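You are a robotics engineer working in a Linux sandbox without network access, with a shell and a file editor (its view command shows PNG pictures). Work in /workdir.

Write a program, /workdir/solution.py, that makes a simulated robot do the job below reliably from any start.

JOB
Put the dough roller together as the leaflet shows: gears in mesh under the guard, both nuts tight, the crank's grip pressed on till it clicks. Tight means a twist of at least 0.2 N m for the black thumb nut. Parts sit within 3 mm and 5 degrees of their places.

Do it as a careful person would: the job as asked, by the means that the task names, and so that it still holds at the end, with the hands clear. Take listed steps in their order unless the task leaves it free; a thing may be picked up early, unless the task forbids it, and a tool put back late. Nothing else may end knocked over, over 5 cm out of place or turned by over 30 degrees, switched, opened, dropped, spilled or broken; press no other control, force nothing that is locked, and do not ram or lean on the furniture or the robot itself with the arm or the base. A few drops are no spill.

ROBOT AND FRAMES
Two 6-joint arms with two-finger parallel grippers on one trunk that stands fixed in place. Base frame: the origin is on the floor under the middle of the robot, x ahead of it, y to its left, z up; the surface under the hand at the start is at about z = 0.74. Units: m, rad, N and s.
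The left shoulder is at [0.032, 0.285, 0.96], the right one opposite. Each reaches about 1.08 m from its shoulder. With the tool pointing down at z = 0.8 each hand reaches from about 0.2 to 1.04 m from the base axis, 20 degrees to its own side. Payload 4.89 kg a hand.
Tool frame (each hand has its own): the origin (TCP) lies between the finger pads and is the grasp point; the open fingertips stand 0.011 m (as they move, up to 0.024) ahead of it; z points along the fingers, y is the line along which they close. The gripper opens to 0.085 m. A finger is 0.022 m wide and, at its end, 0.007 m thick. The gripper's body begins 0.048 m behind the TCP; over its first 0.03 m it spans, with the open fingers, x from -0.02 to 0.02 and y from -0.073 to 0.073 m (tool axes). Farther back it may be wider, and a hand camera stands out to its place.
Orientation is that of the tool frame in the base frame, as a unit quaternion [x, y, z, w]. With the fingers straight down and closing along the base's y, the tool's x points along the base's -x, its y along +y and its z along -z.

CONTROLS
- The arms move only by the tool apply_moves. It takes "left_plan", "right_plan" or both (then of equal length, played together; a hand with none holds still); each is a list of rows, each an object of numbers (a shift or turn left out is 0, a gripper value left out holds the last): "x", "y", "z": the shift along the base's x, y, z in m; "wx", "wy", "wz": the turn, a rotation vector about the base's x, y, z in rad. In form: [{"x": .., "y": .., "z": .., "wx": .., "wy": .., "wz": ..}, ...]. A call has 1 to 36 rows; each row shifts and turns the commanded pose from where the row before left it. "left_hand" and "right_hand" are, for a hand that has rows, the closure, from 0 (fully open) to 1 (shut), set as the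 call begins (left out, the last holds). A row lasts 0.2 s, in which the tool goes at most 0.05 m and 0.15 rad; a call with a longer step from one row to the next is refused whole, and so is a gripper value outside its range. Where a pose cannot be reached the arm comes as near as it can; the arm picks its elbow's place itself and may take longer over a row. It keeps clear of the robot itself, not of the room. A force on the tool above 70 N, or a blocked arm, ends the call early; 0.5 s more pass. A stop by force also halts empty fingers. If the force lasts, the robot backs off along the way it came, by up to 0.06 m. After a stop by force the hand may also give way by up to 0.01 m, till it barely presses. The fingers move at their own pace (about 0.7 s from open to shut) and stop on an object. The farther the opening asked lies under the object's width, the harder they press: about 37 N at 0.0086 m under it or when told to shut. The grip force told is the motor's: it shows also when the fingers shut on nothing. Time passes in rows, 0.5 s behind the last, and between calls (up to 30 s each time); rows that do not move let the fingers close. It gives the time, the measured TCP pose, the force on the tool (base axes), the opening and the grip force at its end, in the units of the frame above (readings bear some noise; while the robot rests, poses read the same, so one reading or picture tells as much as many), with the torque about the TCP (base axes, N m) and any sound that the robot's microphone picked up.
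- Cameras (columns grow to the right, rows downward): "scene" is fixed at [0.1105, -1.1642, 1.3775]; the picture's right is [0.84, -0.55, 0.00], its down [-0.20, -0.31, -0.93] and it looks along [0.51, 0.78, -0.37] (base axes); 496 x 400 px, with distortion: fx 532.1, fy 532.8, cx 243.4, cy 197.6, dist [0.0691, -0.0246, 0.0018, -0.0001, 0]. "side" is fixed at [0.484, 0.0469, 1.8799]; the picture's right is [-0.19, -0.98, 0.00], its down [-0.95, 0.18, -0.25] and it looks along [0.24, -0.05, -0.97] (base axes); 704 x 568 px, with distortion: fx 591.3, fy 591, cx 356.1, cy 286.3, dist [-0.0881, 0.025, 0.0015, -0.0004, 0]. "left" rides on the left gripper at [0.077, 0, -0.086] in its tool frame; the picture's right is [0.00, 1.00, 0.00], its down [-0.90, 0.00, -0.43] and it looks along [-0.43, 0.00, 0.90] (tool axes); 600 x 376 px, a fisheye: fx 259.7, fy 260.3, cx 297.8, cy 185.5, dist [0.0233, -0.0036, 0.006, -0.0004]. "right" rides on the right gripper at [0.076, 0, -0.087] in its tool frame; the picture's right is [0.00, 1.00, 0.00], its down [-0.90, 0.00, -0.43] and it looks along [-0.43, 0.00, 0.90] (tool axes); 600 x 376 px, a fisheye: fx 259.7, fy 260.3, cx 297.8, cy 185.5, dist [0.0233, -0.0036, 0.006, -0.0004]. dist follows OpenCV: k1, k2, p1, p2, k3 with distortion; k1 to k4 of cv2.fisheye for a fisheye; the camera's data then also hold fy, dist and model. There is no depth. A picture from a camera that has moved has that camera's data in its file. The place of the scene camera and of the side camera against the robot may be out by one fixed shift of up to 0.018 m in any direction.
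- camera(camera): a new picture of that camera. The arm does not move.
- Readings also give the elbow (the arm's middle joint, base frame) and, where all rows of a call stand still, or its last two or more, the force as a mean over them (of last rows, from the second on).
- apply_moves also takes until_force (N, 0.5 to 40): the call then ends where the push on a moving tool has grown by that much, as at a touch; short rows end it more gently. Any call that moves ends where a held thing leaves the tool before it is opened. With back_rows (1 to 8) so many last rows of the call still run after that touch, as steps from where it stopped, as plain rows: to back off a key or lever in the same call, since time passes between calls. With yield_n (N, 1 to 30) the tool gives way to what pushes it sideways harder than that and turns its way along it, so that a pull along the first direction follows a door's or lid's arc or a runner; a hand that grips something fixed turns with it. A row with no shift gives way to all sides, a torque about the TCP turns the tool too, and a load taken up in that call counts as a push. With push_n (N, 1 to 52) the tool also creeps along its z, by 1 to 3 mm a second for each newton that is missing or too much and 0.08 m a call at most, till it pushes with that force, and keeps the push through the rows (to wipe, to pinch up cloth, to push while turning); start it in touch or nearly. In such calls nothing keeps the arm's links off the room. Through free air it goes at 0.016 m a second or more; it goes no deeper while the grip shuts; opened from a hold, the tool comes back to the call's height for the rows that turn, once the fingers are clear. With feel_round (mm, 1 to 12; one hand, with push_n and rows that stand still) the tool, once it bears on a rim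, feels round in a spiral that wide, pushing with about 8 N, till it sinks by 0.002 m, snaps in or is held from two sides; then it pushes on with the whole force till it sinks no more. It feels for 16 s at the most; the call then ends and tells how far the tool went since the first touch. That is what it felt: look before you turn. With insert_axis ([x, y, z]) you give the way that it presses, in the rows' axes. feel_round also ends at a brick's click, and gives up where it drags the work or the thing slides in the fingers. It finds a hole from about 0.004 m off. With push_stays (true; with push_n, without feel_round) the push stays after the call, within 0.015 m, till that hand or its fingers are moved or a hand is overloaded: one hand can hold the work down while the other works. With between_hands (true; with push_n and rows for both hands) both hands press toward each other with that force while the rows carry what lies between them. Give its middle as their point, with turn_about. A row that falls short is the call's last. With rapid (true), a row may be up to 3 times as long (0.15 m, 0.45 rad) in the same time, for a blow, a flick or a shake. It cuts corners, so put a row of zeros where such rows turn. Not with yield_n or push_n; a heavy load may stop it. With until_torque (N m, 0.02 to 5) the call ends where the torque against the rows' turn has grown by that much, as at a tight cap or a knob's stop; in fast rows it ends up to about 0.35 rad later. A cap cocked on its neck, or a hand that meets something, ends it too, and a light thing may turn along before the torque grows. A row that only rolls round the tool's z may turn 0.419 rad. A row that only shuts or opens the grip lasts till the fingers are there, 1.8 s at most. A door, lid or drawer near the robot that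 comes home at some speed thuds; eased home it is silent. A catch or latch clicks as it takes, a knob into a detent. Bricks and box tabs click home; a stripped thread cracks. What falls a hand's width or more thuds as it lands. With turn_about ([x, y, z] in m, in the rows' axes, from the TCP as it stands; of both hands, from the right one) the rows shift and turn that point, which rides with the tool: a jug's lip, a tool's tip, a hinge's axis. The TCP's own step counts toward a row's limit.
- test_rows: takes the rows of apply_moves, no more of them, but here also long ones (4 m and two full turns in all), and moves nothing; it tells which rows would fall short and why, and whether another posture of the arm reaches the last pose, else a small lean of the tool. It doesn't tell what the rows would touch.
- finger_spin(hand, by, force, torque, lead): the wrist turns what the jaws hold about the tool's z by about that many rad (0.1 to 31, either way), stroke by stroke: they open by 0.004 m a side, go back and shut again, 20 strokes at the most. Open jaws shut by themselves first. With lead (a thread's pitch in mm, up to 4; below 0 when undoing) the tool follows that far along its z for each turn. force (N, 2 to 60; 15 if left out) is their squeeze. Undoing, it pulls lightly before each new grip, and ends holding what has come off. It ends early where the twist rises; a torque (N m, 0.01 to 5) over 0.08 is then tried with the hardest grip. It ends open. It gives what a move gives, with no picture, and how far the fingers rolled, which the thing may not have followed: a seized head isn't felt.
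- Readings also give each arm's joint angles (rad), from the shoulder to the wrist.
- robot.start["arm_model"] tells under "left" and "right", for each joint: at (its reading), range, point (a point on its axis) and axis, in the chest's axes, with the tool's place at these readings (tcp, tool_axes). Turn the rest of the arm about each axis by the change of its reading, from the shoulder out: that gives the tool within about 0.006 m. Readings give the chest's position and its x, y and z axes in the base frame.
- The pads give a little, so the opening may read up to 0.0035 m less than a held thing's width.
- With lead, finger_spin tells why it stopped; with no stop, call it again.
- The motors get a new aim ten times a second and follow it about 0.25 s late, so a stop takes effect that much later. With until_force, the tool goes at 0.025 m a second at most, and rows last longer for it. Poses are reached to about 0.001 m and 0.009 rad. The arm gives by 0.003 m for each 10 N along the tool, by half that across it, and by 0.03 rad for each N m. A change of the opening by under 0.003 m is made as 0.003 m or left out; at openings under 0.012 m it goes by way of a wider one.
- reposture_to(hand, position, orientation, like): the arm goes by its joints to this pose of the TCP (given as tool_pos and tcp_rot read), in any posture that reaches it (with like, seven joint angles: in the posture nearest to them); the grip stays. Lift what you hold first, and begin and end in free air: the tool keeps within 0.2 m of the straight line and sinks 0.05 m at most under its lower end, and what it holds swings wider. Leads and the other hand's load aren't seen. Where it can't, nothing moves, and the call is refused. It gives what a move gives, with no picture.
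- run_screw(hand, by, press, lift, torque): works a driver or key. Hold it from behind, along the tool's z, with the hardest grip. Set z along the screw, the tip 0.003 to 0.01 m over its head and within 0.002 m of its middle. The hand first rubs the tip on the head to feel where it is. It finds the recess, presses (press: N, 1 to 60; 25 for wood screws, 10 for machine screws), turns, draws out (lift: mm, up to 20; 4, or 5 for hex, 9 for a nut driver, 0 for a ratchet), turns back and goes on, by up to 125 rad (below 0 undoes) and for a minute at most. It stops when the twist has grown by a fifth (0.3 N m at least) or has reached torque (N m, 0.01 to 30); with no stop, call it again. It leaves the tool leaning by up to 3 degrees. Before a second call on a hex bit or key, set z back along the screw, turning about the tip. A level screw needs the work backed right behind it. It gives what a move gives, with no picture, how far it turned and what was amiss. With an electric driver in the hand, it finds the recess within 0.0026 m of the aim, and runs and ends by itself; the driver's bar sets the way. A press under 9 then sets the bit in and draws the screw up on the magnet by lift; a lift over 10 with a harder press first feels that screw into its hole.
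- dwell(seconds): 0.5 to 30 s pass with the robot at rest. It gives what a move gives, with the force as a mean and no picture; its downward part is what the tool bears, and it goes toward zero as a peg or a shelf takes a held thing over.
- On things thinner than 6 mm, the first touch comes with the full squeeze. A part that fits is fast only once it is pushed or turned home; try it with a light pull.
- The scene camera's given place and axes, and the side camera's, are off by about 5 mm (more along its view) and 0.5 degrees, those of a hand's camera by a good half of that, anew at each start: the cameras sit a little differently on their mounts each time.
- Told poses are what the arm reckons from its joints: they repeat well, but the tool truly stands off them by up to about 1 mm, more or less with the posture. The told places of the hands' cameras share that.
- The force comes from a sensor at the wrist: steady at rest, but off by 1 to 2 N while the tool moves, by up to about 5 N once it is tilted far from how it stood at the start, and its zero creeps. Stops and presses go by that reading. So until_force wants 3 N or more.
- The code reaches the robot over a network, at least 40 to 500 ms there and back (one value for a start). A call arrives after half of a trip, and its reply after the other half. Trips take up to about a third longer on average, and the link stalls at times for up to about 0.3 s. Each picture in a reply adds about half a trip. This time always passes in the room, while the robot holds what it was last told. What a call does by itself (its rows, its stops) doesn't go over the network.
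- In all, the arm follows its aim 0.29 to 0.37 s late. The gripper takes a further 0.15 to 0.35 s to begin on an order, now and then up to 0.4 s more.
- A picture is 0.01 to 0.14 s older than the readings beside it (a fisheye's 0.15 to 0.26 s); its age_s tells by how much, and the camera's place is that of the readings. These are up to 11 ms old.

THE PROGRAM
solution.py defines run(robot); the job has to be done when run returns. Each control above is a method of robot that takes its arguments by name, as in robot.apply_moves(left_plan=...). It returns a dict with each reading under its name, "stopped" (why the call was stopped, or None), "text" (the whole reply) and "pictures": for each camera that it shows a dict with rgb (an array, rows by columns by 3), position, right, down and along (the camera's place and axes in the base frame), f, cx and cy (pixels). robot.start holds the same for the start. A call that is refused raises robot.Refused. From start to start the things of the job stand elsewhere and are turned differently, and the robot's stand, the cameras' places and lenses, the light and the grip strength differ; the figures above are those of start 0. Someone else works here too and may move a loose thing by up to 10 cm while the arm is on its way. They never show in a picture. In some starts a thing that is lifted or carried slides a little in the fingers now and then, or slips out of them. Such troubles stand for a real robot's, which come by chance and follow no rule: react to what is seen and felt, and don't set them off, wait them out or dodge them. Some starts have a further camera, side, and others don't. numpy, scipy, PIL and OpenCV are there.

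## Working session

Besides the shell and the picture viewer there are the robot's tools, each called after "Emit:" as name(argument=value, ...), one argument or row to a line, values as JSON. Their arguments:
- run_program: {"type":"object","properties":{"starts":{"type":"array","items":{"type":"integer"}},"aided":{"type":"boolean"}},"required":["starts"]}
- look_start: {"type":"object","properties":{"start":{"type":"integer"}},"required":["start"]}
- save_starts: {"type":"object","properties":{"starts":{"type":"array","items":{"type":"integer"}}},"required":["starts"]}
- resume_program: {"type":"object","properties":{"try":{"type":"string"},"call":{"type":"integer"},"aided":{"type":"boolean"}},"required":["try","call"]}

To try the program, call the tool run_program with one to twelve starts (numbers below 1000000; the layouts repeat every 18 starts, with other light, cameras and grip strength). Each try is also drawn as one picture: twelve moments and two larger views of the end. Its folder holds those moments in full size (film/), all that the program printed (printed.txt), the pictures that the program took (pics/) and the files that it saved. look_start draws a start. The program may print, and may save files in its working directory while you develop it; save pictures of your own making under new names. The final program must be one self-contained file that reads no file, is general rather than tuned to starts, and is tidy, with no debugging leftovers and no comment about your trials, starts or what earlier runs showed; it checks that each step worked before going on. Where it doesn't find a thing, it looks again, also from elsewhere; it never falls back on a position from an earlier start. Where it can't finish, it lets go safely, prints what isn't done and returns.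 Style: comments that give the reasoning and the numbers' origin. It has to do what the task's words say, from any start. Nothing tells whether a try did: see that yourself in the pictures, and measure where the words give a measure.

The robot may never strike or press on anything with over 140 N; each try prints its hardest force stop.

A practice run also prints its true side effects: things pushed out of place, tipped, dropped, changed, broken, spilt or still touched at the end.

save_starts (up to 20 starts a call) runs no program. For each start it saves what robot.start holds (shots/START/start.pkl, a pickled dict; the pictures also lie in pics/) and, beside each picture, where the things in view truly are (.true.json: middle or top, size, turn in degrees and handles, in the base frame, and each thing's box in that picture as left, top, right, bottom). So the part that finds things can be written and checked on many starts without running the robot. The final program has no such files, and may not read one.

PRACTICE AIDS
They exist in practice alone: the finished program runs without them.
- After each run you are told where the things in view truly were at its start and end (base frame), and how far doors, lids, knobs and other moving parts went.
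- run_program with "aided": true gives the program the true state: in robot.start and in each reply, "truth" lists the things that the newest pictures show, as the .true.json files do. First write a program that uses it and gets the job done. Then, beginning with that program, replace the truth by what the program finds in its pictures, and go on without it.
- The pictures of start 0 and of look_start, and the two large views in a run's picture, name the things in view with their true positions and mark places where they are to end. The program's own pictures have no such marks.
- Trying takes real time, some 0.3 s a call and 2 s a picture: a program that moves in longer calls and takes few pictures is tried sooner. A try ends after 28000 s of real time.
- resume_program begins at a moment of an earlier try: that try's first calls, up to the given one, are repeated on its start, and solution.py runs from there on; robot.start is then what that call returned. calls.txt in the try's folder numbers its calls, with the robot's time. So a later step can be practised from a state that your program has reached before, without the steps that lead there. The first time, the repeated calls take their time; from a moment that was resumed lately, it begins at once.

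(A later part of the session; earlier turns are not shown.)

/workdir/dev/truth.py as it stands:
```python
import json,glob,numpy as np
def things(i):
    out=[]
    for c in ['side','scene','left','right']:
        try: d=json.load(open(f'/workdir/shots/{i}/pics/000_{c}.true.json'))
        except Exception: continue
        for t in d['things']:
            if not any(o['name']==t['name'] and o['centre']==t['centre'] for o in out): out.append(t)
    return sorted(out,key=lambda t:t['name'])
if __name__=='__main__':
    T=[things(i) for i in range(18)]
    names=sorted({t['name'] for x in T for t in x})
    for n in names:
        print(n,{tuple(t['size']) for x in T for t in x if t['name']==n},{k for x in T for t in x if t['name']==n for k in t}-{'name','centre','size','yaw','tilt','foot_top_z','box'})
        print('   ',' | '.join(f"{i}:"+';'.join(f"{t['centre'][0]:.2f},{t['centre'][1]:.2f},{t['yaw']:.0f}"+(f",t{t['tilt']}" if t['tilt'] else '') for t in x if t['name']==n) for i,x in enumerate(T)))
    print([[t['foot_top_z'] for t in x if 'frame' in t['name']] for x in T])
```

```bash
cd /workdir && cat src/n_* src/o_* src/p_* 
```

```text
# ---------------------------------------------------------------------------------------------
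# Taking parts and setting them down
# ---------------------------------------------------------------------------------------------

class Handler:
    """Takes parts, sets them down on free spots, and turns them over there where that is needed."""

    # The lightest touch that the wrist's sensor tells from its own error in motion.
    TOUCH = 5.0

    def __init__(self, arms, world, mover, eyes):
        self.arms, self.world, self.mover, self.eyes = arms, world, mover, eyes
        # For each hand, the number of the grasp that it last took.
        self.grasps = {}
        # For each hand, the stop at which it last took something.
        self.origins = {}

    def guarded(self, hand, goal, step=0.005, force=TOUCH + 2):
        """A straight move that expects to meet nothing."""
        stopped = self.arms.slide(hand, goal, step, until_force=force)
        if stopped:
            raise Setback(stopped)

    def free_stops(self, thing, rests, keep_out=()):
        """Stops for a thing on the few best free spots of the table, turned every way."""
        world, kind = self.world, thing.kind
        items = world.items(thing)
        x, y = np.meshgrid(*(np.arange(low, high, 0.02) for low, high in zip(*world.AREA)))
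        spots = np.c_[x.ravel(), y.ravel(), np.full(x.size, FLOOR)]
        spots = spots[world.inland(spots) > 0.6 * kind.shape.radius]
        room = np.min([shape.distance(apply(inverse(T), spots + height * EZ))
                       for shape, T in [*items, *keep_out] for height in (0.004, 0.025)], 0)
        room -= np.linalg.norm(np.ptp(apply(rests[0], kind.shape.corners), axis=0)[:2]) / 2
        # Good spots leave room for a leaning hand, and lie where both arms reach with ease.
        tools = moved(np.tile(DOWN, (len(spots), 1, 1)), spots + 0.05 * EZ)
        reach = sum(np.minimum(strain(joints_for(hand, tools)), 1.5) for hand in HANDS)
        costs = np.where(room > 0.012, reach - 40 * np.minimum(room, 0.09)
                         + 3 * np.linalg.norm(spots[:, :2] - (0.55, 0), axis=1), np.inf)
        stops = []
        for _ in range(4):
            spot = spots[costs.argmin()]
            if np.isfinite(costs.min()):
                for rest in rests:
                    poses = []
                    for T in (shift(*spot) @ S @ rest for S in spun(EZ, 12)):
                        poses += [] if any(kind.alike(T, other) for other in poses) else [T]
                    stops += [Stop(kind, T, items).shun(self.mover.wariness) for T in poses]
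            costs[np.linalg.norm(spots - spot, axis=1) < 0.12] = np.inf
        return stops

    def plan(self, thing, start, goal):
        """The first carry of the best chain from start to the goal, or None."""
        start, goal = start.shun(self.mover.wariness), goal.shun(self.mover.wariness)
        cost, chain = plan_carries(start, [goal])
        if cost > 1.5 * REGRASP_COST:
            cost, chain = plan_carries(start, [goal], self.free_stops(thing, thing.kind.rests))
        return chain[0] if chain else None

    def grab(self, hand, thing, grasp, width, play, alone=True):
        """Closes the hand on a thing, after a last look at it from just before."""
        arms, back = self.arms, shift(z=-Stop.RUN_IN)
        if alone:
            self.mover.park(OTHER[hand])
        arms.open_to(hand, min(width + 2 * play, FULL_OPENING))
        self.mover.go(hand, thing.pose @ grasp @ back, alone)
        view, planned = self.mover.look(hand), thing.pose
        if thing is self.world.frame or thing.seat is not None:
            self.eyes.locate_frame(view)
        elif not self.eyes.measure(thing, [view], 3) or gap_between(thing.pose, planned)[1] > 25:
            self.mover.troubles.append(planned @ grasp)
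            raise Setback(f"the {thing.kind.name} is not where it was")
        tool = thing.pose @ grasp
        try:
            self.guarded(hand, tool @ back)
            self.guarded(hand, tool)
            arms.open_to(hand, 0)
            if not self._spans(hand, width) or arms.opening(hand) > width + 2 * MM:
                raise Setback(f"the hand has not got the {thing.kind.name}")
        except Setback:
            self.mover.troubles.append(tool)
            self.withdraw(hand, width + 2 * play)
            raise

    def withdraw(self, hand, opening):
        """Opens the hand and draws it back along its fingers."""
        self.mover.loads[hand] = None
        self.arms.open_to(hand, min(opening, FULL_OPENING))
        self.arms.slide(hand, self.arms.aim[hand] @ shift(z=-Stop.RUN_IN), 0.012)

    def take(self, thing, start, h, j):
        hand, kind = HANDS[h], thing.kind
        thing.pose, play = start.choice(h, j)
        self.grab(hand, thing, kind.grasps[j], kind.widths[j], play)
        # The fingers centre and square the part; along their pads it stays as far off as the arm was.
        x, _, z = (inverse(thing.pose @ kind.grasps[j]) @ self.arms.tool(hand))[:3, 3]
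        self.mover.loads[hand] = thing, shift(-x, 0, -z) @ inverse(kind.grasps[j])
        self.grasps[hand], self.origins[hand] = j, start
        thing.fallen, tool = False, self.arms.aim[hand]
        for by in start.way[::-1]:
            # The heaviest part weighs 5 N, and that counts as a push.
            self.guarded(hand, moved(tool, by), force=20)

    def release(self, hand, play):
        thing, in_hand = self.mover.loads[hand]
        thing.pose = self.arms.tool(hand) @ in_hand
        self.withdraw(hand, thing.kind.widths[self.grasps[hand]] + 2 * play)

    def set_down(self, hand, stop):
        thing, in_hand = self.mover.loads[hand]
        T, play = stop.choice(HANDS.index(hand), self.grasps[hand])
        self.mover.go(hand, moved(T, stop.way[0]) @ inverse(in_hand))
        with contextlib.suppress(Setback):
            self.eyes.locate_held(hand, self.mover.look(hand))
        tool = T @ inverse(self.mover.loads[hand][1])
        self.guarded(hand, moved(tool, stop.way[0]))
        self.arms.slide(hand, moved(tool, -0.004 * EZ), 0.0025, until_force=self.TOUCH)
        if not self.holds(hand):
            raise Setback(f"the {thing.kind.name} has slipped")
        self.release(hand, play)
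        thing.pose = T

    def set_aside(self, thing, keep_out):
        """Puts a part that is in the way on a free spot."""
        self.eyes.inspect(thing)
        start = Stop(thing.kind, thing.pose, self.world.items(thing)).shun(self.mover.wariness)
        _, chain = plan_carries(start, self.free_stops(thing, thing.kind.rests, keep_out) or [start])
        if not chain or chain[0][1] is start:
            raise Setback(f"the {thing.kind.name} cannot be put out of the way")
        _, stop, h, j = chain[0]
        self.take(thing, start, h, j)
        self.set_down(HANDS[h], stop)
        self.eyes.inspect(thing)

    def _spans(self, hand, width):
        """Whether the fingers are on something that wide. The pads give by up to 3.5 mm."""
        return self.arms.opening(hand) > max(width - 4.5 * MM, width / 2)

    def holds(self, hand):
        load = self.mover.loads[hand]
        slipped = "left the tool" in str(self.arms.reading["stopped"])
        return bool(load) and not slipped and self._spans(hand, load[0].kind.widths[self.grasps[hand]])

    def _resting_stops(self, hand):
        """The stops at which the held part can be let go: where it was taken, then the best free ones."""
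        thing, h, j = self.mover.loads[hand][0], HANDS.index(hand), self.grasps[hand]
        for stop in [self.origins[hand], *sorted(self.free_stops(thing, thing.kind.rests), key=lambda s: s.best[h, j])]:
            while np.isfinite(stop.best[h, j]) and not stop.settled(h, j):
                pass
            if np.isfinite(stop.best[h, j]):
                yield stop

    def empty_hands(self):
        """After a setback: sets down what is still held, and notes what has fallen."""
        for hand in HANDS:
            for stop in itertools.islice(self._resting_stops(hand), 4) if self.holds(hand) else ():
                with contextlib.suppress(Setback):
                    self.set_down(hand, stop)
                if not self.holds(hand):
                    break
            if self.holds(hand):
                raise Setback(f"the {self.mover.loads[hand][0].kind.name} cannot be set down")
            if self.mover.loads[hand]:
                thing, in_hand = self.mover.loads[hand]
                thing.pose, thing.fallen, self.mover.loads[hand] = self.arms.tool(hand) @ in_hand, True, None
                thing.pose = self.world.dropped(thing)

    def let_go(self, hand):
        """The last resort: lowers the held part right where it is until something bears it."""
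        height = self.arms.aim[hand][2, 3] - FLOOR
        self.arms.slide(hand, moved(self.arms.aim[hand], -height * EZ), 0.004, until_force=self.TOUCH)
        self.release(hand, Stop.PLAYS[0])


# ---------------------------------------------------------------------------------------------
# The leaflet's steps
# ---------------------------------------------------------------------------------------------

def at(x, y, z):
    return shift(x * MM, y * MM, z * MM)


def offset(x=0.0, y=0.0, z=0.0, roll=0.0):
    """A twist in the frame's axes from a shift (mm) and a roll (degrees) about the rollers' direction."""
    return np.array([x * MM, y * MM, z * MM, np.radians(roll), 0, 0])


# What to try where a part is blocked. The chamfers catch about 1 mm, and the socket about 3 degrees.
BESIDE = [offset(0.9 * x, 0.9 * y) for x, y in ((1, 0), (-1, 0), (0, 1), (0, -1), (2, 0), (-2, 0), (0, 2), (0, -2))]
BESIDE_END_ON = [offset(0, twist[1] / MM, twist[0] / MM) for twist in BESIDE]
ROLLED = [offset(roll=3.5 * k * s) for k in range(1, 9) for s in (1, -1)]


class Place:
    """Where a part goes and how it gets there, in the frame's axes."""

    def __init__(self, name, kind, seat, way, watch=(0, 0, 0), tries=BESIDE, rest=0):
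        """way holds the shifts (mm) from the seat at which the part is lined up by sight; the last is
        some 4 mm short of its first touch. watch is the side from which the camera sees the fit best.
        rest is how much of the way (mm) may be left when a light push no longer moves the part."""
        self.name, self.kind, self.seat, self.watch = name, kind, seat, np.array(watch)
        self.way, self.tries, self.rest = np.array(way) * MM, itertools.cycle(tries), rest * MM
        self.out = unit(self.way[-1])
        self.thing = None

    @property
    def filled(self):
        return self.thing is not None and self.thing.seat is not None

    def engaged(self, frame):
        """Whether the part is somewhere on the last stretch of its way in."""
        if self.thing is None:
            return False
        off = self.offset(frame)
        return np.linalg.norm(np.cross(off, self.out)) < 0.008 and abs(off @ self.out) < self.way[-1] @ self.out

    def offset(self, frame):
        """The shift of the part's middle from where it belongs."""
        return apply(inverse(frame), self.thing.middle) - apply(self.seat, self.kind.shape.middle)

    def liking(self, frame, tools):
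        return 0.5 * (1 - tools[..., :3, 0] @ frame[:3, :3] @ self.watch)

    def stop(self, frame, items):
        return Stop(self.kind, frame @ self.seat, items, self.way @ frame[:3, :3].T,
                    functools.partial(self.liking, frame))


class NutPlace(Place):
    def liking(self, frame, tools):
        """The wrist spins a nut about the tool's own axis, so that has to be the stud's."""
        return np.where(tools[..., 2, 2] < -0.999, 0.0, np.inf)


DRIVE_SEAT = at(0, 0, DRIVE_AXIS)
GRIP_ON_CRANK = at(CRANK_THROW, 0, CRANK_THICKNESS)
# Half of the 30 degrees from tooth to tooth: a gap of the top gear faces a tooth of the lower one.
HALF_PITCH = 15


def crank_seat(roll):
    """The crank on its hexagon, with its socket toward the frame, turned so far from hanging straight down."""
    return DRIVE_SEAT @ turn(EX, roll) @ at(HUB_FACE, 0, 0) @ pose(axes_from(-EX, -EY))


def leaflet_places(kinds):
    """The leaflet's steps 2 to 11 in their order. The ways follow from the measured sizes."""
    def above(*heights):
        return [(0, 0, height) for height in heights]

    ends = ((1, "at the gears' end"), (-1, "at the crank's end"))
    return [
        Place("drive roller", kinds.drive, DRIVE_SEAT, above(115, 17), watch=EX),
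        *(Place(f"bronze block {end}", kinds.bronze, at(s * POST_X, 0, BRONZE_FOOT), above(95, 65.5))
          for s, end in ends),
        Place("top roller", kinds.top, at(0, 0, TOP_AXIS) @ turn(EX, HALF_PITCH), above(80, 28), watch=EX,
              tries=ROLLED[4:6] + BESIDE),
        *(Place(f"keeper {end}", kinds.keeper, at(s * POST_X, 0, KEEPER_FOOT), above(60, 29.5)) for s, end in ends),
        # The guard comes in sideways over its socket, round the gears.
        Place("guard", kinds.guard, at(107.5, 0, BASE_TOP), [(40, 0, 26), (0, 0, 19)], watch=EX),
        # Straight over its place, the plate would hide the whole frame from the camera.
        Place("top plate", kinds.plate, at(0, 0, PLATE_FOOT), [(0, 60, 50), (0, 0, 24)]),
        # A nut that has found its stud sinks 3 mm over it before the thread begins.
        *(NutPlace(f"thumb nut {end}", kinds.nut, at(s * POST_X, -s * STUD_Y, NUT_FOOT), above(42, 16), rest=8)
          for s, end in ends),
        *(Place("dough table", kinds.table, at(0, s * 60, BASE_TOP), [(0, s * 25, 40), (0, 0, 19)], watch=s * EY)
          for s in (1, -1)),
        Place("crank", kinds.crank, crank_seat(0), [(-50, 0, 0), (-24, 0, 0)],
              tries=ROLLED[:4] + BESIDE_END_ON[:4] + ROLLED[4:]),
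        Place("crank's grip", kinds.grip, crank_seat(0) @ GRIP_ON_CRANK, [(-55, 0, 0), (-35, 0, 0)],
              tries=BESIDE_END_ON, rest=15),
    ]


class Touch:
    """Poses from which the shut fingertips can push on something, in the form of a kind's grasps."""

    # They stand this far (mm) short of the touch.
    SHORT = 5

    def __init__(self, tips):
        self.grasps, self.turns = np.array(tips) @ shift(z=-finger_lead(0)), np.eye(4)[None]
        self.widths = self.grasp_costs = np.zeros(len(tips))


# On the grip's end, with the fingers' leading edge (11 mm from their middle) just under its axis.
PUSH = Touch([turn(EX, side) @ at(-Touch.SHORT, 0, -3) @ turn(EY, -lean) @ at(-11, 0, 0) @ DOWN @ turn(EZ, roll)
              for side in range(-45, 46, 15) for lean in range(0, 61, 10) for roll in (0, 180)])


def pressing_stop(frame, grip, items):
    return Stop(PUSH, pose(frame[:3, :3], apply(grip, GRIP_LENGTH * MM * EZ)), items, [-0.012 * frame[:3, 0]])


# ---------------------------------------------------------------------------------------------
# A good site for the frame
# ---------------------------------------------------------------------------------------------

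class Siting:
    """The nuts need an upright tool and the crank a leaning one from beyond the frame's end. Where
    the arms cannot do that as the frame stands, they first lift it to a site where they can."""

    # Costs, in the units of a grasp's awkwardness: of moving the frame, and of clearing a part away.
    MOVE_COST, CLEARING_COST = 6.0, 4.0
    # The frame is lifted as little as will do: off the table, over the boards, or over the small parts.
    LIFTS = 0.01, 0.04, 0.062
    # Tool poses (x and z in mm, lean in degrees) that stand for the work on nuts, guard, crank and grip.
    KEY_POSES = (-82, 200, 0), (107, 190, 0), (-115, 105, 45), (-150, 45, 25)

    def __init__(self, handler, places):
        self.handler, self.places = handler, places
        self.arms, self.world, self.mover, self.eyes = handler.arms, handler.world, handler.mover, handler.eyes

    def _gaps(self, sites, thing, above=0.0):
        """For each site, the level gap from the frame's base to those parts of a thing that are so high."""
        points = apply(thing.pose, some(np.r_[thing.kind.shape.edges[:, :3], thing.kind.shape.corners], 200))
        points = points[points[:, 2] > FLOOR + above, :2].astype(np.float32)
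        middle, half = self.world.frame.kind.shape.boxes[0]
        centres, axes = (sites[:, :2, :3] @ middle + sites[:, :2, 3]).astype(np.float32), sites[:, :2, :2]
        beyond = np.abs((points - centres[:, None]) @ axes.astype(np.float32)) - half[:2].astype(np.float32)
        return np.linalg.norm(np.maximum(beyond, 0), axis=-1).min(1, initial=1.0)

    def _candidates(self):
        """Sites that lie on the table and off all fixtures, with the likeliest first."""
        world, frame = self.world, self.world.frame
        steps = np.arange(-0.3, 0.301, 0.02)
        x, y, yaw = (a.ravel() for a in np.meshgrid(steps, steps, np.arange(-110, 111, 10)))
        sites = np.tile(frame.pose, (len(x), 1, 1))
        sites[:, :3, :3] = Rotation.from_rotvec(np.radians(yaw)[:, None] * EZ).as_matrix() @ frame.pose[:3, :3]
        sites[:, :2, 3] += np.c_[x, y]
        costs = 4 * np.hypot(x, y) + np.abs(yaw) / 60
        corners = frame.kind.shape.solids[0].corners
        keep = world.inland(placed(sites, np.c_[corners[:16], np.zeros(16)])).min(1) > 0
        for thing in world.things:
            if thing is not frame:
                sites, costs = sites[keep], costs[keep]
                gaps = self._gaps(sites, thing)
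                movable = thing in world.loose and thing.kind not in (world.kinds.drive, world.kinds.top, world.kinds.plate)
                keep = movable | (gaps > 0.015)
                costs += self.CLEARING_COST * (gaps < 0.02)
        sites, costs = sites[keep], costs[keep]
        for x, z, lean in self.KEY_POSES:
            tools = sites[:, None] @ (at(x, 0, z) @ turn(EY, 180 - lean) @ np.array(spun(EZ, 2)))
            better, worse = np.sort([strain(joints_for(hand, tools)).min(1) for hand in HANDS], 0)
            costs += 3 * better + np.minimum(worse, 1.5)
        order = np.argsort(costs)
        return sites[order[np.isfinite(costs[order])]]

    def _work_cost(self, site, starts):
        """The cost of all steps with the frame at a site; infinite if one of them cannot be done."""
        items = self.world.items(self.world.frame, *self.world.loose) + [(self.world.frame.kind.shape, site)]
        seated = [(place.kind.shape, site @ place.seat) for place in self.places]
        total = pressing_stop(site, seated[-1][1], items + seated).cheapest()[0]
        # The last steps are the likeliest to be out of reach.
        for k, place in list(enumerate(self.places))[::-1]:
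            stop = place.stop(site, items + seated[:k])
            cost = stop.cheapest()[0]
            if not np.isfinite(total + cost):
                return np.inf
            direct = np.mean([min(plan_carries(start, [stop])[0], cost + REGRASP_COST)
                              for start in starts if start.kind is place.kind])
            total += (cost + direct) / 2
        return total

    def _path(self, site, lift):
        here = self.world.frame.pose
        return [here, moved(here, lift * EZ), *line_between(moved(here, lift * EZ), moved(site, lift * EZ), 0.012, 0.06)]

    def _holds(self, path):
        """The best grasps of the two free prongs with which both arms can follow the path, or None."""
        frame = self.world.frame
        kind, poses = frame.kind, some(np.array(path), 8)
        tools = poses[:, None] @ kind.grasps
        joints = {hand: joints_for(hand, tools) for hand in HANDS}
        left, right = (strain(joints[hand]).max(0) + 3 * (1 + tools[0, :, 2, 2]) for hand in HANDS)
        costs = np.where(np.outer(kind.grasps[:, 0, 3], kind.grasps[:, 0, 3]) < 0, left[:, None] + right, np.inf)
        obstacles = Obstacles(self.world.items(frame))
        for pair in zip(*np.unravel_index(np.argsort(costs, axis=None), costs.shape)):
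            if not np.isfinite(costs[pair]):
                break
            arms = [stout_spheres(hand, joints[hand][:, j]) for hand, j in zip(HANDS, pair)]
            if sphere_gap(*arms) > Obstacles.ARM_GAP and min(map(obstacles.clearance, arms)) > 0.015:
                return pair
        return None

    def _route(self, site):
        """The cheapest way to a site: its cost, its poses, and the parts to be cleared away first."""
        world, routes = self.world, []
        for lift in self.LIFTS:
            path = np.array(self._path(site, lift))
            hit = [thing for thing in world.things if thing is not world.frame and (
                self._gaps(path[2:], thing, lift - 0.008).min() < min(0.012, self._gaps(path[:1], thing)[0] - MM)
                or self._gaps(site[None], thing)[0] < (0.02 if thing in world.loose else 0.01))]
            if all(thing in world.loose for thing in hit):
                routes.append((self.CLEARING_COST * len(hit) + 40 * lift + 0.05 * len(path), list(path), hit))
        return min(routes, key=lambda route: route[0], default=(np.inf, None, None))

    def choose(self):
        """The best site, or None if the frame is best left where it is."""
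        starts = [Stop(thing.kind, thing.pose, self.world.items(thing)) for thing in self.world.loose]
        best, lowest = None, self._work_cost(self.world.frame.pose, starts)
        tried, weighed = [], 0
        for site in self._candidates():
            if weighed == 8 or len(tried) == 150:
                break
            if not any(distance < 0.035 and angle < 15 for distance, angle in (gap_between(site, T) for T in tried)):
                tried.append(site)
                cost, path, _ = self._route(site)
                if np.isfinite(cost) and self._holds(path):
                    cost += self.MOVE_COST + self._work_cost(site, starts)
                    weighed += np.isfinite(cost)
                    if cost < lowest:
                        best, lowest = site, cost
        if not np.isfinite(lowest):
            raise Setback("there is no site for the frame at which all steps are in reach")
        return best

    def arrange(self):
        site, frame = self.choose(), self.world.frame
        if site is None:
            return
        self.eyes.inspect(frame)
        for _ in range(len(self.world.loose)):
            cost, path, hit = self._route(site)
            if not np.isfinite(cost):
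                break
            if not hit:
                return self._carry(path, site)
            self.handler.set_aside(hit[0], [(frame.kind.shape, grounded(T)) for T in path[1::3] + [site]])
        raise Setback("the way for the frame is not free")

    def _carry(self, path, site):
        """Lifts the frame by its two free prongs, one in each hand, and sets it down at the site."""
        arms, frame, pair = self.arms, self.world.frame, self._holds(path)
        if not pair:
            raise Setback("the hands cannot carry the frame")
        width, play, holding = frame.kind.widths[0], Stop.PLAYS[0], []
        try:
            for hand, j in zip(HANDS, pair):
                self.handler.grab(hand, frame, frame.kind.grasps[j], width, play, alone=not holding)
                holding.append(hand)
            grasps = {hand: inverse(path[0]) @ arms.aim[hand] for hand in HANDS}
            # The arms give under the weight by some millimetres, so the first of the lift is slow.
            poses = line_between(path[0], path[1], 0.005) + path[2:]
            arms.follow({hand: [T @ grasps[hand] for T in poses] for hand in HANDS})
            # Whether or not it got there, it is lowered until the table bears it.
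            height = max((arms.aim[hand] @ inverse(grasps[hand]))[2, 3] for hand in HANDS) - FLOOR
            arms.follow({hand: [moved(arms.aim[hand], -down * EZ) for down in np.linspace(0, height, 16)[1:]]
                         for hand in HANDS}, until_force=25)
            self.world.move(frame, grounded(arms.aim["left"] @ inverse(grasps["left"])))
        finally:
            for hand in holding:
                arms.open_to(hand, width + 2 * play)
            for hand in holding:
                self.handler.withdraw(hand, width + 2 * play)
        for hand in HANDS[::-1]:
            self.mover.park(hand)
        self.eyes.inspect(frame)
        distance, angle = gap_between(frame.pose, site)
        if distance > 0.012 or angle > 6:
            raise Setback("the frame did not get to its site")
```

```bash
cd /workdir && cat src/q_*; cat dev/dry.py dev/t1.py dev/mock.py
```

```text
# ---------------------------------------------------------------------------------------------
# The job
# ---------------------------------------------------------------------------------------------

class Job:
    ATTEMPTS = 6
    # The push (N) at which a loose fit counts as blocked or as seated. Parts slide in the fingers at 19 N.
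    SEATING_FORCE = 8.0
    # Half as much again as the job asks for, as the wrist's reading errs by some hundredths (N m).
    NUT_TORQUE = 0.3
    # The whole machine begins to slide over the table at about this push (N).
    PRESSING_FORCE = 30.0
    # How far a part may be from its seat: what the job allows, less the error of the measurement.
    SEAT_DISTANCE, SEAT_ANGLE = 2.5 * MM, 4.0

    def __init__(self, robot):
        self.arms, self.world = Arms(robot), World()
        self.kinds, self.mover = self.world.kinds, Mover(self.arms, self.world)
        self.eyes = Eyes(self.arms, self.world, self.mover)
        self.handler = Handler(self.arms, self.world, self.mover, self.eyes)
        self.places = leaflet_places(self.kinds)
        self.crank_place, self.grip_place = self.places[-2:]
        self.tight_nuts = []

    def fast(self, place):
        """Whether a part needs no more screwing or pressing. The grip is the only one that snaps."""
        if place is self.grip_place:
            return any("snap" in sound or "click" in sound for sound in self.arms.sounds)
        return place.kind is not self.kinds.nut or place in self.tight_nuts

    def undone(self):
        return [place.name + " (not fast)" * place.filled for place in self.places
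                if not (place.filled and self.fast(place))]

    def work(self):
        self.prepare()
        self.persist(Siting(self.handler, self.places).arrange)
        for place in self.places:
            self.persist(self.do, place)
        self.persist(self.review)

    def finish(self):
        """Sets down what is still held, and takes the hands clear."""
        with contextlib.suppress(Setback):
            self.handler.empty_hands()
        for hand in HANDS:
            with contextlib.suppress(Setback):
                if self.handler.holds(hand):
                    self.handler.let_go(hand)
                self.mover.park(hand)

    def persist(self, step, *arguments):
        """Repeats a step after a setback, with empty hands and the frame measured anew."""
        for attempt in range(self.ATTEMPTS):
            try:
                if attempt:
                    self.handler.empty_hands()
                    self.eyes.inspect(self.world.frame)
                return step(*arguments)
            except Setback:
                if attempt == self.ATTEMPTS - 1:
                    raise

    def prepare(self):
        for hand in HANDS:
            rise = max(0, Eyes.SURVEY_HEIGHT - self.arms.aim[hand][2, 3])
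            self.arms.slide(hand, moved(self.arms.aim[hand], rise * EZ), 0.04)
        self.eyes.take_stock(self.eyes.get_bearings())

    def do(self, place):
        """One step of the leaflet, from wherever an earlier attempt has left it."""
        self.check(place, [] if place.filled else [self.mover.look(self.fill(place))])
        if not self.fast(place):
            self.check(place, [self.mover.look(self.press_grip() if place is self.grip_place else self.tighten(place))])
        if not self.fast(place):
            raise Setback(f"the {place.kind.name} is not fast")

    def review(self):
        """A last look at the parts that the top plate does not lock in."""
        views = self.eyes.views_of(self.world.frame, 3, 0.33, (40, 60))
        for place in self.places[[place.kind for place in self.places].index(self.kinds.guard):]:
            if place.filled:
                self.check(place, views)
            else:
                self.do(place)

    def start_of(self, thing, place):
        """The stop at which a part is taken. One that is stuck on its way in comes out the same way."""
        frame, items = self.world.frame.pose, self.world.items(thing)
        if thing is place.thing and place.engaged(frame):
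            return Stop(thing.kind, thing.pose, items, (place.way - place.offset(frame)) @ frame[:3, :3].T)
        return Stop(thing.kind, thing.pose, items)

    def fill(self, place):
        """Brings a part to its place, setting it down and taking it anew if need be. Returns the last hand."""
        world = self.world
        if place is self.crank_place and not place.engaged(world.frame.pose):
            # The drive roller turns by some degrees as it settles into its seats.
            place.seat = crank_seat(self.eyes.hexagon_roll())
        if place.thing is None:
            goal = place.stop(world.frame.pose, world.items())
            place.thing = min((thing for thing in world.loose if thing.kind is place.kind),
                              key=lambda thing: plan_carries(self.start_of(thing, place), [goal])[0])
        thing = place.thing
        for _ in range(5):
            self.eyes.inspect(thing)
            start, goal = self.start_of(thing, place), place.stop(world.frame.pose, world.items(thing))
            carry = self.handler.plan(thing, start, goal)
            if carry is None:
                raise Setback(f"no hand can bring the {thing.kind.name} to its place")
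            _, stop, h, j = carry
            self.handler.take(thing, start, h, j)
            if stop is goal:
                self.fit_in(place, HANDS[h], *goal.choice(h, j))
                return HANDS[h]
            self.handler.set_down(HANDS[h], stop)
        raise Setback(f"the {thing.kind.name} does not come to lie as it should")

    def fit_in(self, place, hand, target, play):
        """Lines the held part up by sight, puts it home and lets go."""
        # The variant of the seat, under the part's symmetry, that the plan chose.
        variant = inverse(self.world.frame.pose @ place.seat) @ target

        def tool_for(off, twist=offset()):
            seat = moved(twisted(place.seat, twist), off)
            return self.world.frame.pose @ seat @ variant @ inverse(self.mover.loads[hand][1])

        self.mover.go(hand, tool_for(place.way[0]))
        try:
            self.line_up(place, hand, functools.partial(tool_for, place.way[0]), tool_for(0))
            self.handler.guarded(hand, tool_for(place.way[1]))
            self.enter(place, hand, tool_for)
        except Setback:
            if self.handler.holds(hand):
                self.mover.troubles.append(tool_for(0))
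                depth = (self.arms.aim[hand] - tool_for(0))[:3, 3] @ self.world.frame.pose[:3, :3] @ place.out
                for off in place.way[::-1]:
                    if off @ place.out > depth:
                        self.arms.slide(hand, tool_for(off), 0.005)
            raise
        try:
            self.mover.park(OTHER[hand])
            if place.kind is self.kinds.nut:
                self.screw(place, hand)
            if place is self.crank_place:
                self.hang_crank(hand)
        finally:
            self.handler.release(hand, play)
            place.thing.seat = inverse(self.world.frame.pose) @ place.thing.pose

    def line_up(self, place, hand, wanted, home, twice=False):
        """Measures frame and part in one picture, and moves the tool to the pose that wanted() then gives.
        The other hand may look too; it keeps clear of this one's way home."""
        for count in range(3):
            view = self.mover.look(hand)
            self.eyes.locate_frame(view)
            self.eyes.locate_held(hand, view, home, twice and count == 0)
            in_hand = self.mover.loads[hand][1]
            if gap_between(in_hand @ place.kind.grasps[self.handler.grasps[hand]], np.eye(4))[1] > 15:
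                raise Setback(f"the {place.kind.name} has swung round in the fingers")
            if place is self.grip_place:
                self.follow_crank(view)
            corners = apply(in_hand, place.kind.shape.corners)
            miss = np.abs(apply(wanted(), corners) - apply(view.tool, corners)).max()
            stopped = miss > 0.25 * MM and self.arms.settle(hand, wanted(), corners[:, 2].max())
            if stopped:
                raise Setback(stopped)
            if miss < 2 * MM:
                return

    def enter(self, place, hand, tool_for):
        """Feels the part in from the last point of its way. Where it is blocked, it looks from the
        side too, and then tries beside. Level fits lie across the own camera's view, so they always do."""
        for count, twist in enumerate(itertools.chain([offset()] * 2, itertools.islice(place.tries, 8))):
            self.line_up(place, hand, functools.partial(tool_for, place.way[-1], twist), tool_for(0),
                         twice=count > 0 or place.out[2] < 0.5)
            self.arms.slide(hand, tool_for(-3 * MM * place.out, twist), 1 * MM, until_force=self.SEATING_FORCE)
            if not self.handler.holds(hand):
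                raise Setback(f"the {place.kind.name} has slipped")
            # The arm gives under the push, and the stop leaves the tool where it barely presses.
            short = (self.arms.tool(hand) - tool_for(0, twist))[:3, 3] @ self.world.frame.pose[:3, :3] @ place.out
            L('  enter', twist[:4] * 1e3, round(short * 1e3, 1))  #DBG
            if short < place.rest + self.SEAT_DISTANCE:
                return
            self.arms.slide(hand, tool_for(place.way[-1], twist), 0.004)
        raise Setback(f"the {place.kind.name} does not go in")

    def screw(self, place, hand):
        """Runs a nut down its stud until it is tight. One call of the control makes up to five turns."""
        for _ in range(6):
            stopped = self.arms.call("finger_spin", [hand], hand=hand, by=31, lead=1.0, torque=self.NUT_TORQUE)
            L('  screw', (inverse(self.world.frame.pose @ place.seat) @ self.arms.tool(hand) @ self.mover.loads[hand][1])[:3, 3] * 1e3)  #DBG
            if "rose to the torque" in str(stopped):
                self.tight_nuts.append(place)
            if stopped:
                break
        self.mover.loads[hand] = place.thing, inverse(self.arms.tool(hand)) @ self.world.frame.pose @ place.seat

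    def tighten(self, place):
        """Goes on with a nut that is on its stud but not yet tight. Returns the hand."""
        nut = place.thing
        stop = Stop(nut.kind, nut.pose, self.world.items(nut), (), functools.partial(place.liking, self.world.frame.pose))
        cost, h, j = stop.cheapest()
        if not np.isfinite(cost):
            raise Setback("no hand can turn the nut")
        self.handler.take(nut, stop, h, j)
        try:
            self.screw(place, HANDS[h])
        finally:
            self.handler.release(HANDS[h], stop.choice(h, j)[1])
        return HANDS[h]

    def follow_crank(self, view):
        """Notes how the crank hangs, which sets the grip's place too. Returns its roll."""
        crank, grip = self.crank_place, self.grip_place
        roll = self.eyes.crank_roll(crank.thing, view)
        crank.seat, grip.seat = crank_seat(roll), crank_seat(roll) @ GRIP_ON_CRANK
        self.world.move(crank.thing, self.world.frame.pose @ crank.seat)
        return roll

    def hang_crank(self, hand):
        """Turns the crank, and the rollers with it, until it hangs straight down as in the leaflet."""
        view = self.mover.look(hand)
        self.eyes.locate_frame(view)
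        roll = self.follow_crank(view)
        crank, tool, axis = self.crank_place.thing, self.arms.aim[hand], self.world.frame.pose @ DRIVE_SEAT
        self.mover.loads[hand] = crank, inverse(view.tool) @ crank.pose
        if abs(roll) > 1.5:
            # The shaft rolls up its seat by some degrees before it slides, and would roll back by as much.
            beyond = -roll - 7 * np.sign(roll)
            turns = np.r_[np.linspace(0, beyond, 15), np.linspace(beyond, -roll, 4)]
            self.arms.follow({hand: [axis @ turn(EX, by) @ inverse(axis) @ tool for by in turns]})

    def check(self, place, views):
        """Makes sure that a part sits at its place: in one of the views, or else in one from elsewhere."""
        thing, frame, expected = place.thing, self.world.frame, place.thing.seat
        allowed = self.SEAT_DISTANCE + (0 if self.fast(place) else place.rest)
        views, sightings = list(views), []
        for count in range(len(views) + 3):
            if count == len(views):
                views.append(self.eyes.view_of_fitted(thing, views))
            self.eyes.locate_frame(views[count])
            if place in (self.crank_place, self.grip_place):
                self.follow_crank(views[count])
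            seat = thing.kind.nearest_turn(place.seat, expected)
            seats = [moved(seat, up * place.out) for up in np.arange(0, place.way[-1] @ place.out, 3 * MM)]
            quality = self.eyes.locate_fitted(thing, views[count], seats) / thing.kind.clarity
            distance, angle = thing.kind.misfit(thing.seat, place.seat)
            if quality > Eyes.DOUBTFUL and distance < allowed and angle < self.SEAT_ANGLE:
                return
            sightings.append((quality, thing.seat))
            self.world.move(thing, frame.pose @ expected)
        quality, seat = max(sightings, key=lambda sighting: sighting[0])
        thing.pose, thing.seat, thing.fallen = frame.pose @ seat, None, quality < Eyes.LIKELY
        raise Setback(f"the {thing.kind.name} does not sit at its place")

    def press_grip(self):
        """Pushes on the grip's end with the shut fingertips, as their friction may be too weak for
        the fit, in small steps until it has clicked. Returns the hand."""
        arms, frame = self.arms, self.world.frame.pose
        stop = pressing_stop(frame, self.grip_place.thing.pose, self.world.items())
        cost, h, j = stop.cheapest()
        if not np.isfinite(cost):
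            raise Setback("no hand can push on the grip")
        hand, tool, inward = HANDS[h], stop.pose @ PUSH.grasps[j], frame[:3, 0]
        before = moved(tool, stop.way[0])
        self.mover.park(OTHER[hand])
        arms.open_to(hand, 0)
        self.mover.go(hand, before @ shift(z=-Stop.RUN_IN))
        try:
            self.handler.guarded(hand, before)
            idle = arms.force(hand)
            arms.slide(hand, moved(tool, 0.016 * inward), 1.5 * MM, until_force=6)
            # Each step adds about 3 N. Two more follow the click, to take the grip fully home.
            extra = 2
            for _ in range(16):
                L('  push', round((idle - arms.force(hand)) @ inward, 1), (arms.tool(hand) - tool)[:3, 3] @ frame[:3, :3] * 1e3, self.fast(self.grip_place))  #DBG
                extra -= self.fast(self.grip_place)
                if extra < 0 or (idle - arms.force(hand)) @ inward > self.PRESSING_FORCE:
                    break
                arms.slide(hand, moved(arms.aim[hand], 1.2 * MM * inward))
        finally:
            arms.slide(hand, before, 0.004)
            self.handler.withdraw(hand, 0.05)
        return hand


def run(robot):
    job = Job(robot)
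    try:
        job.work()
    except Setback as setback:
        print(f"Stopped: {setback}. Not done: {', '.join(job.undone()) or 'the last look at the whole'}.")
    else:
        print("The dough roller is put together.")
    finally:
        job.finish()
src=open('/workdir/dev/plan.py').read();exec(src[:src.index("if __name__")])
import traceback
Eyes.measure=lambda *a,**k:True
Eyes._gone=lambda *a:False
Eyes.locate_frame=lambda *a:None
def lh(s,hand,view,bound_for=None,twice=False):
    if twice or (bound_for is not None and os.environ.get('ALL') and not getattr(s,'was',0) is s.mover.loads[hand][0]):
        s.was=s.mover.loads[hand][0];pts=apply(s.was.pose,s.was.kind.spheres[:,:3]);target=pts.mean(0)
        try:
            side=s.mover.look_at(pts,0.2,(20,35,50),(OTHER[hand],),[view]*3,[s.was],joints_for(hand,np.array([view.tool,bound_for])))
            a,b=side.camera[:3,3]-target,view.camera[:3,3]-target;LOG[-1]+=f'(s{np.degrees(np.arccos(unit(a)@unit(b))):.0f},{np.linalg.norm(a)*100:.0f})'
        except Setback as e: LOG[-1]+=f'(NOSIDE {str(e)[:12]})'
Eyes.locate_held=lh
import os
Eyes.locate_fitted=lambda *a:1.
Job.screw=lambda s,p,h,*a:(s.arms.slide(h,s.arms.aim[h]@shift(z=-.002)),s.tight_nuts.append(p))
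Eyes.crank_roll=lambda *a:0.
_hr=Eyes.hexagon_roll
Eyes.hexagon_roll=lambda s:_hr(s)*0
_pg=Job.press_grip
def pg(s):
    h=_pg(s);s.arms.sounds.append('snap');LOG.append(f'push:{h[0]}{np.degrees(np.arccos(-s.arms.tool(h)[2,2]*.99999)):.0f}');return h
Job.press_grip=pg
fit_roll=lambda k,T,*a:T
_grab=Handler.grab;LOG=[]
def grab(s,hand,thing,grasp,width,play,alone=True):
    s.arms.robot.stopw=width;_grab(s,hand,thing,grasp,width,play,alone)
    t=s.arms.tool(hand);LOG.append(f'{thing.kind.name.split()[-1][:3]}:{hand[0]}{np.degrees(np.arccos(-t[2,2]*.99999)):.0f}'+'n'*(play<.005))
Handler.grab=grab
_am=Mock.apply_moves
def am(s,**k):
    for h in HANDS:
        if k.get(h+'_hand')==1: k[h+'_hand']=1-s.stopw/.085
    return _am(s,**k)
Mock.apply_moves=am
_rel=Handler.release
def rel(s,hand,play):
    LOG[-1]+=f'>{np.degrees(np.arccos(-s.arms.tool(hand)[2,2]*.99999)):.0f}'+'n'*(play<.005);_rel(s,hand,play)
Handler.release=rel
Job.prepare=lambda s:None
Job.ATTEMPTS=1
_chk=Job.check
def chk(s,place,views):
    th=place.thing;s.world.move(th,th.kind.nearest_turn(s.world.frame.pose@place.seat,th.pose));_chk(s,place,views)
Job.check=chk
if __name__=='__main__':
  for s in map(int,sys.argv[1:]):
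    t0=time.time();r,J=mockjob(s);LOG.clear()
    try: J.work()
    except Setback as e: LOG.append('FAIL '+str(e)+' '+' '.join(f.name for f in traceback.extract_tb(e.__traceback__)[3:]))
    print(s,r.calls,r.pics,f'{r.rows/5:.0f}s cpu{time.time()-t0:.0f}',*LOG)
import sys;sys.argv=sys.argv[:1]
exec(open('/workdir/dev/dry.py').read().split("if __name__=='__main__':\n  for s")[0])
for s in (3,0,17):
    r,J=mockjob(s);LOG.clear()
    try: J.work()
    except Setback as e:
        print(s,e,*LOG[-3:]);W=J.world;F=W.frame.pose;print(' frame',F[:3,3],np.degrees(np.arctan2(F[1,0],F[0,0])))
        pickle.dump([(t.kind.name,t.pose,t.seat) for t in W.things],open(f'dev/st{s}.pkl','wb'))
        for t in W.loose+W.all(J.kinds.leaflet)+W.all(J.kinds.rack)+W.all(J.kinds.board): print('  ',t.kind.name,t.middle,np.degrees(np.arctan2(t.pose[1,0],t.pose[0,0])).round())
        for h in HANDS:
            if J.mover.loads[h]:
                q=J.arms.joints(h);ob=J.mover.obstacles(h);print(h,q,ob.clearance(placed(tool_at(h,q),J.mover._spheres(h))),ob.arm_clearance(h,q),J.arms.tool(h))
        pl=next(p for p in J.places if not p.filled);th=pl.thing
        if s!=3:
            st=J.start_of(th,pl);go=pl.stop(F,W.items(th));print('start',st.cheapest(),'goal',go.cheapest())
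            for nm,x in (('start',st),('goal',go)):
                for h in (0,1):
                    for j in range(len(th.kind.grasps)):
                        while np.isfinite(x.best[h,j]) and not x.settled(h,j): pass
                print(nm,[np.nonzero(np.isfinite(x.best[h]))[0] for h in (0,1)])
            ws=J.handler.free_stops(th,th.kind.rests);print(len(ws),{tuple(w.pose[:2,3].round(1)) for w in ws})
exec(open('/workdir/dev/core.py').read())
import sys; sys.path.insert(0,'/workdir/dev')
from truth import things as truth_things
class Mock:
    class Refused(Exception): pass
    def __init__(s,n):
        s.start=pickle.load(open(f'/workdir/shots/{n}/start.pkl','rb')); s.T={h:tool_of(s.start,h) for h in HANDS}; s.w={h:.085 for h in HANDS}
        s.rows=0; s.calls=0; s.pics=0; s.start['truth']=truth_things(n)
    def reading(s):
        r={'stopped':None,'text':''}
        for h in HANDS:
            r[h+'_tool_pos']=s.T[h][:3,3].copy(); r[h+'_tcp_rot']=Rotation.from_matrix(s.T[h][:3,:3]).as_quat(); r[h+'_grip_width']=s.w[h]; r[h+'_wrist_force']=np.zeros(3); r[h+'_moment']=np.zeros(3)
            r[h+'_joint angles']=np.insert(joints_for(h,s.T[h]),2,0)
        return r
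    def apply_moves(s,**k):
        s.calls+=1
        for h in HANDS:
            if h+'_hand' in k: s.w[h]=.085*(1-k[h+'_hand'])
            for row in k.get(h+'_plan',[]):
                t=np.array([row[a] for a in('x','y','z','wx','wy','wz')])
                assert np.linalg.norm(t[:3])<=.05 and np.linalg.norm(t[3:])<=.15,t
                s.T[h]=twisted(s.T[h],t)
                assert np.isfinite(joints_for(h,s.T[h])).all()
        s.rows+=max(len(k.get(h+'_plan',[])) for h in HANDS)
        return s.reading()
    def camera(s,camera):
        s.pics+=1;p=dict(s.start['pictures'][camera]); C=s.T[camera]@CAMERA_ON_TOOL
        p.update(position=C[:3,3],right=C[:3,0],down=C[:3,1],along=C[:3,2]); return {'pictures':{camera:p}}
```

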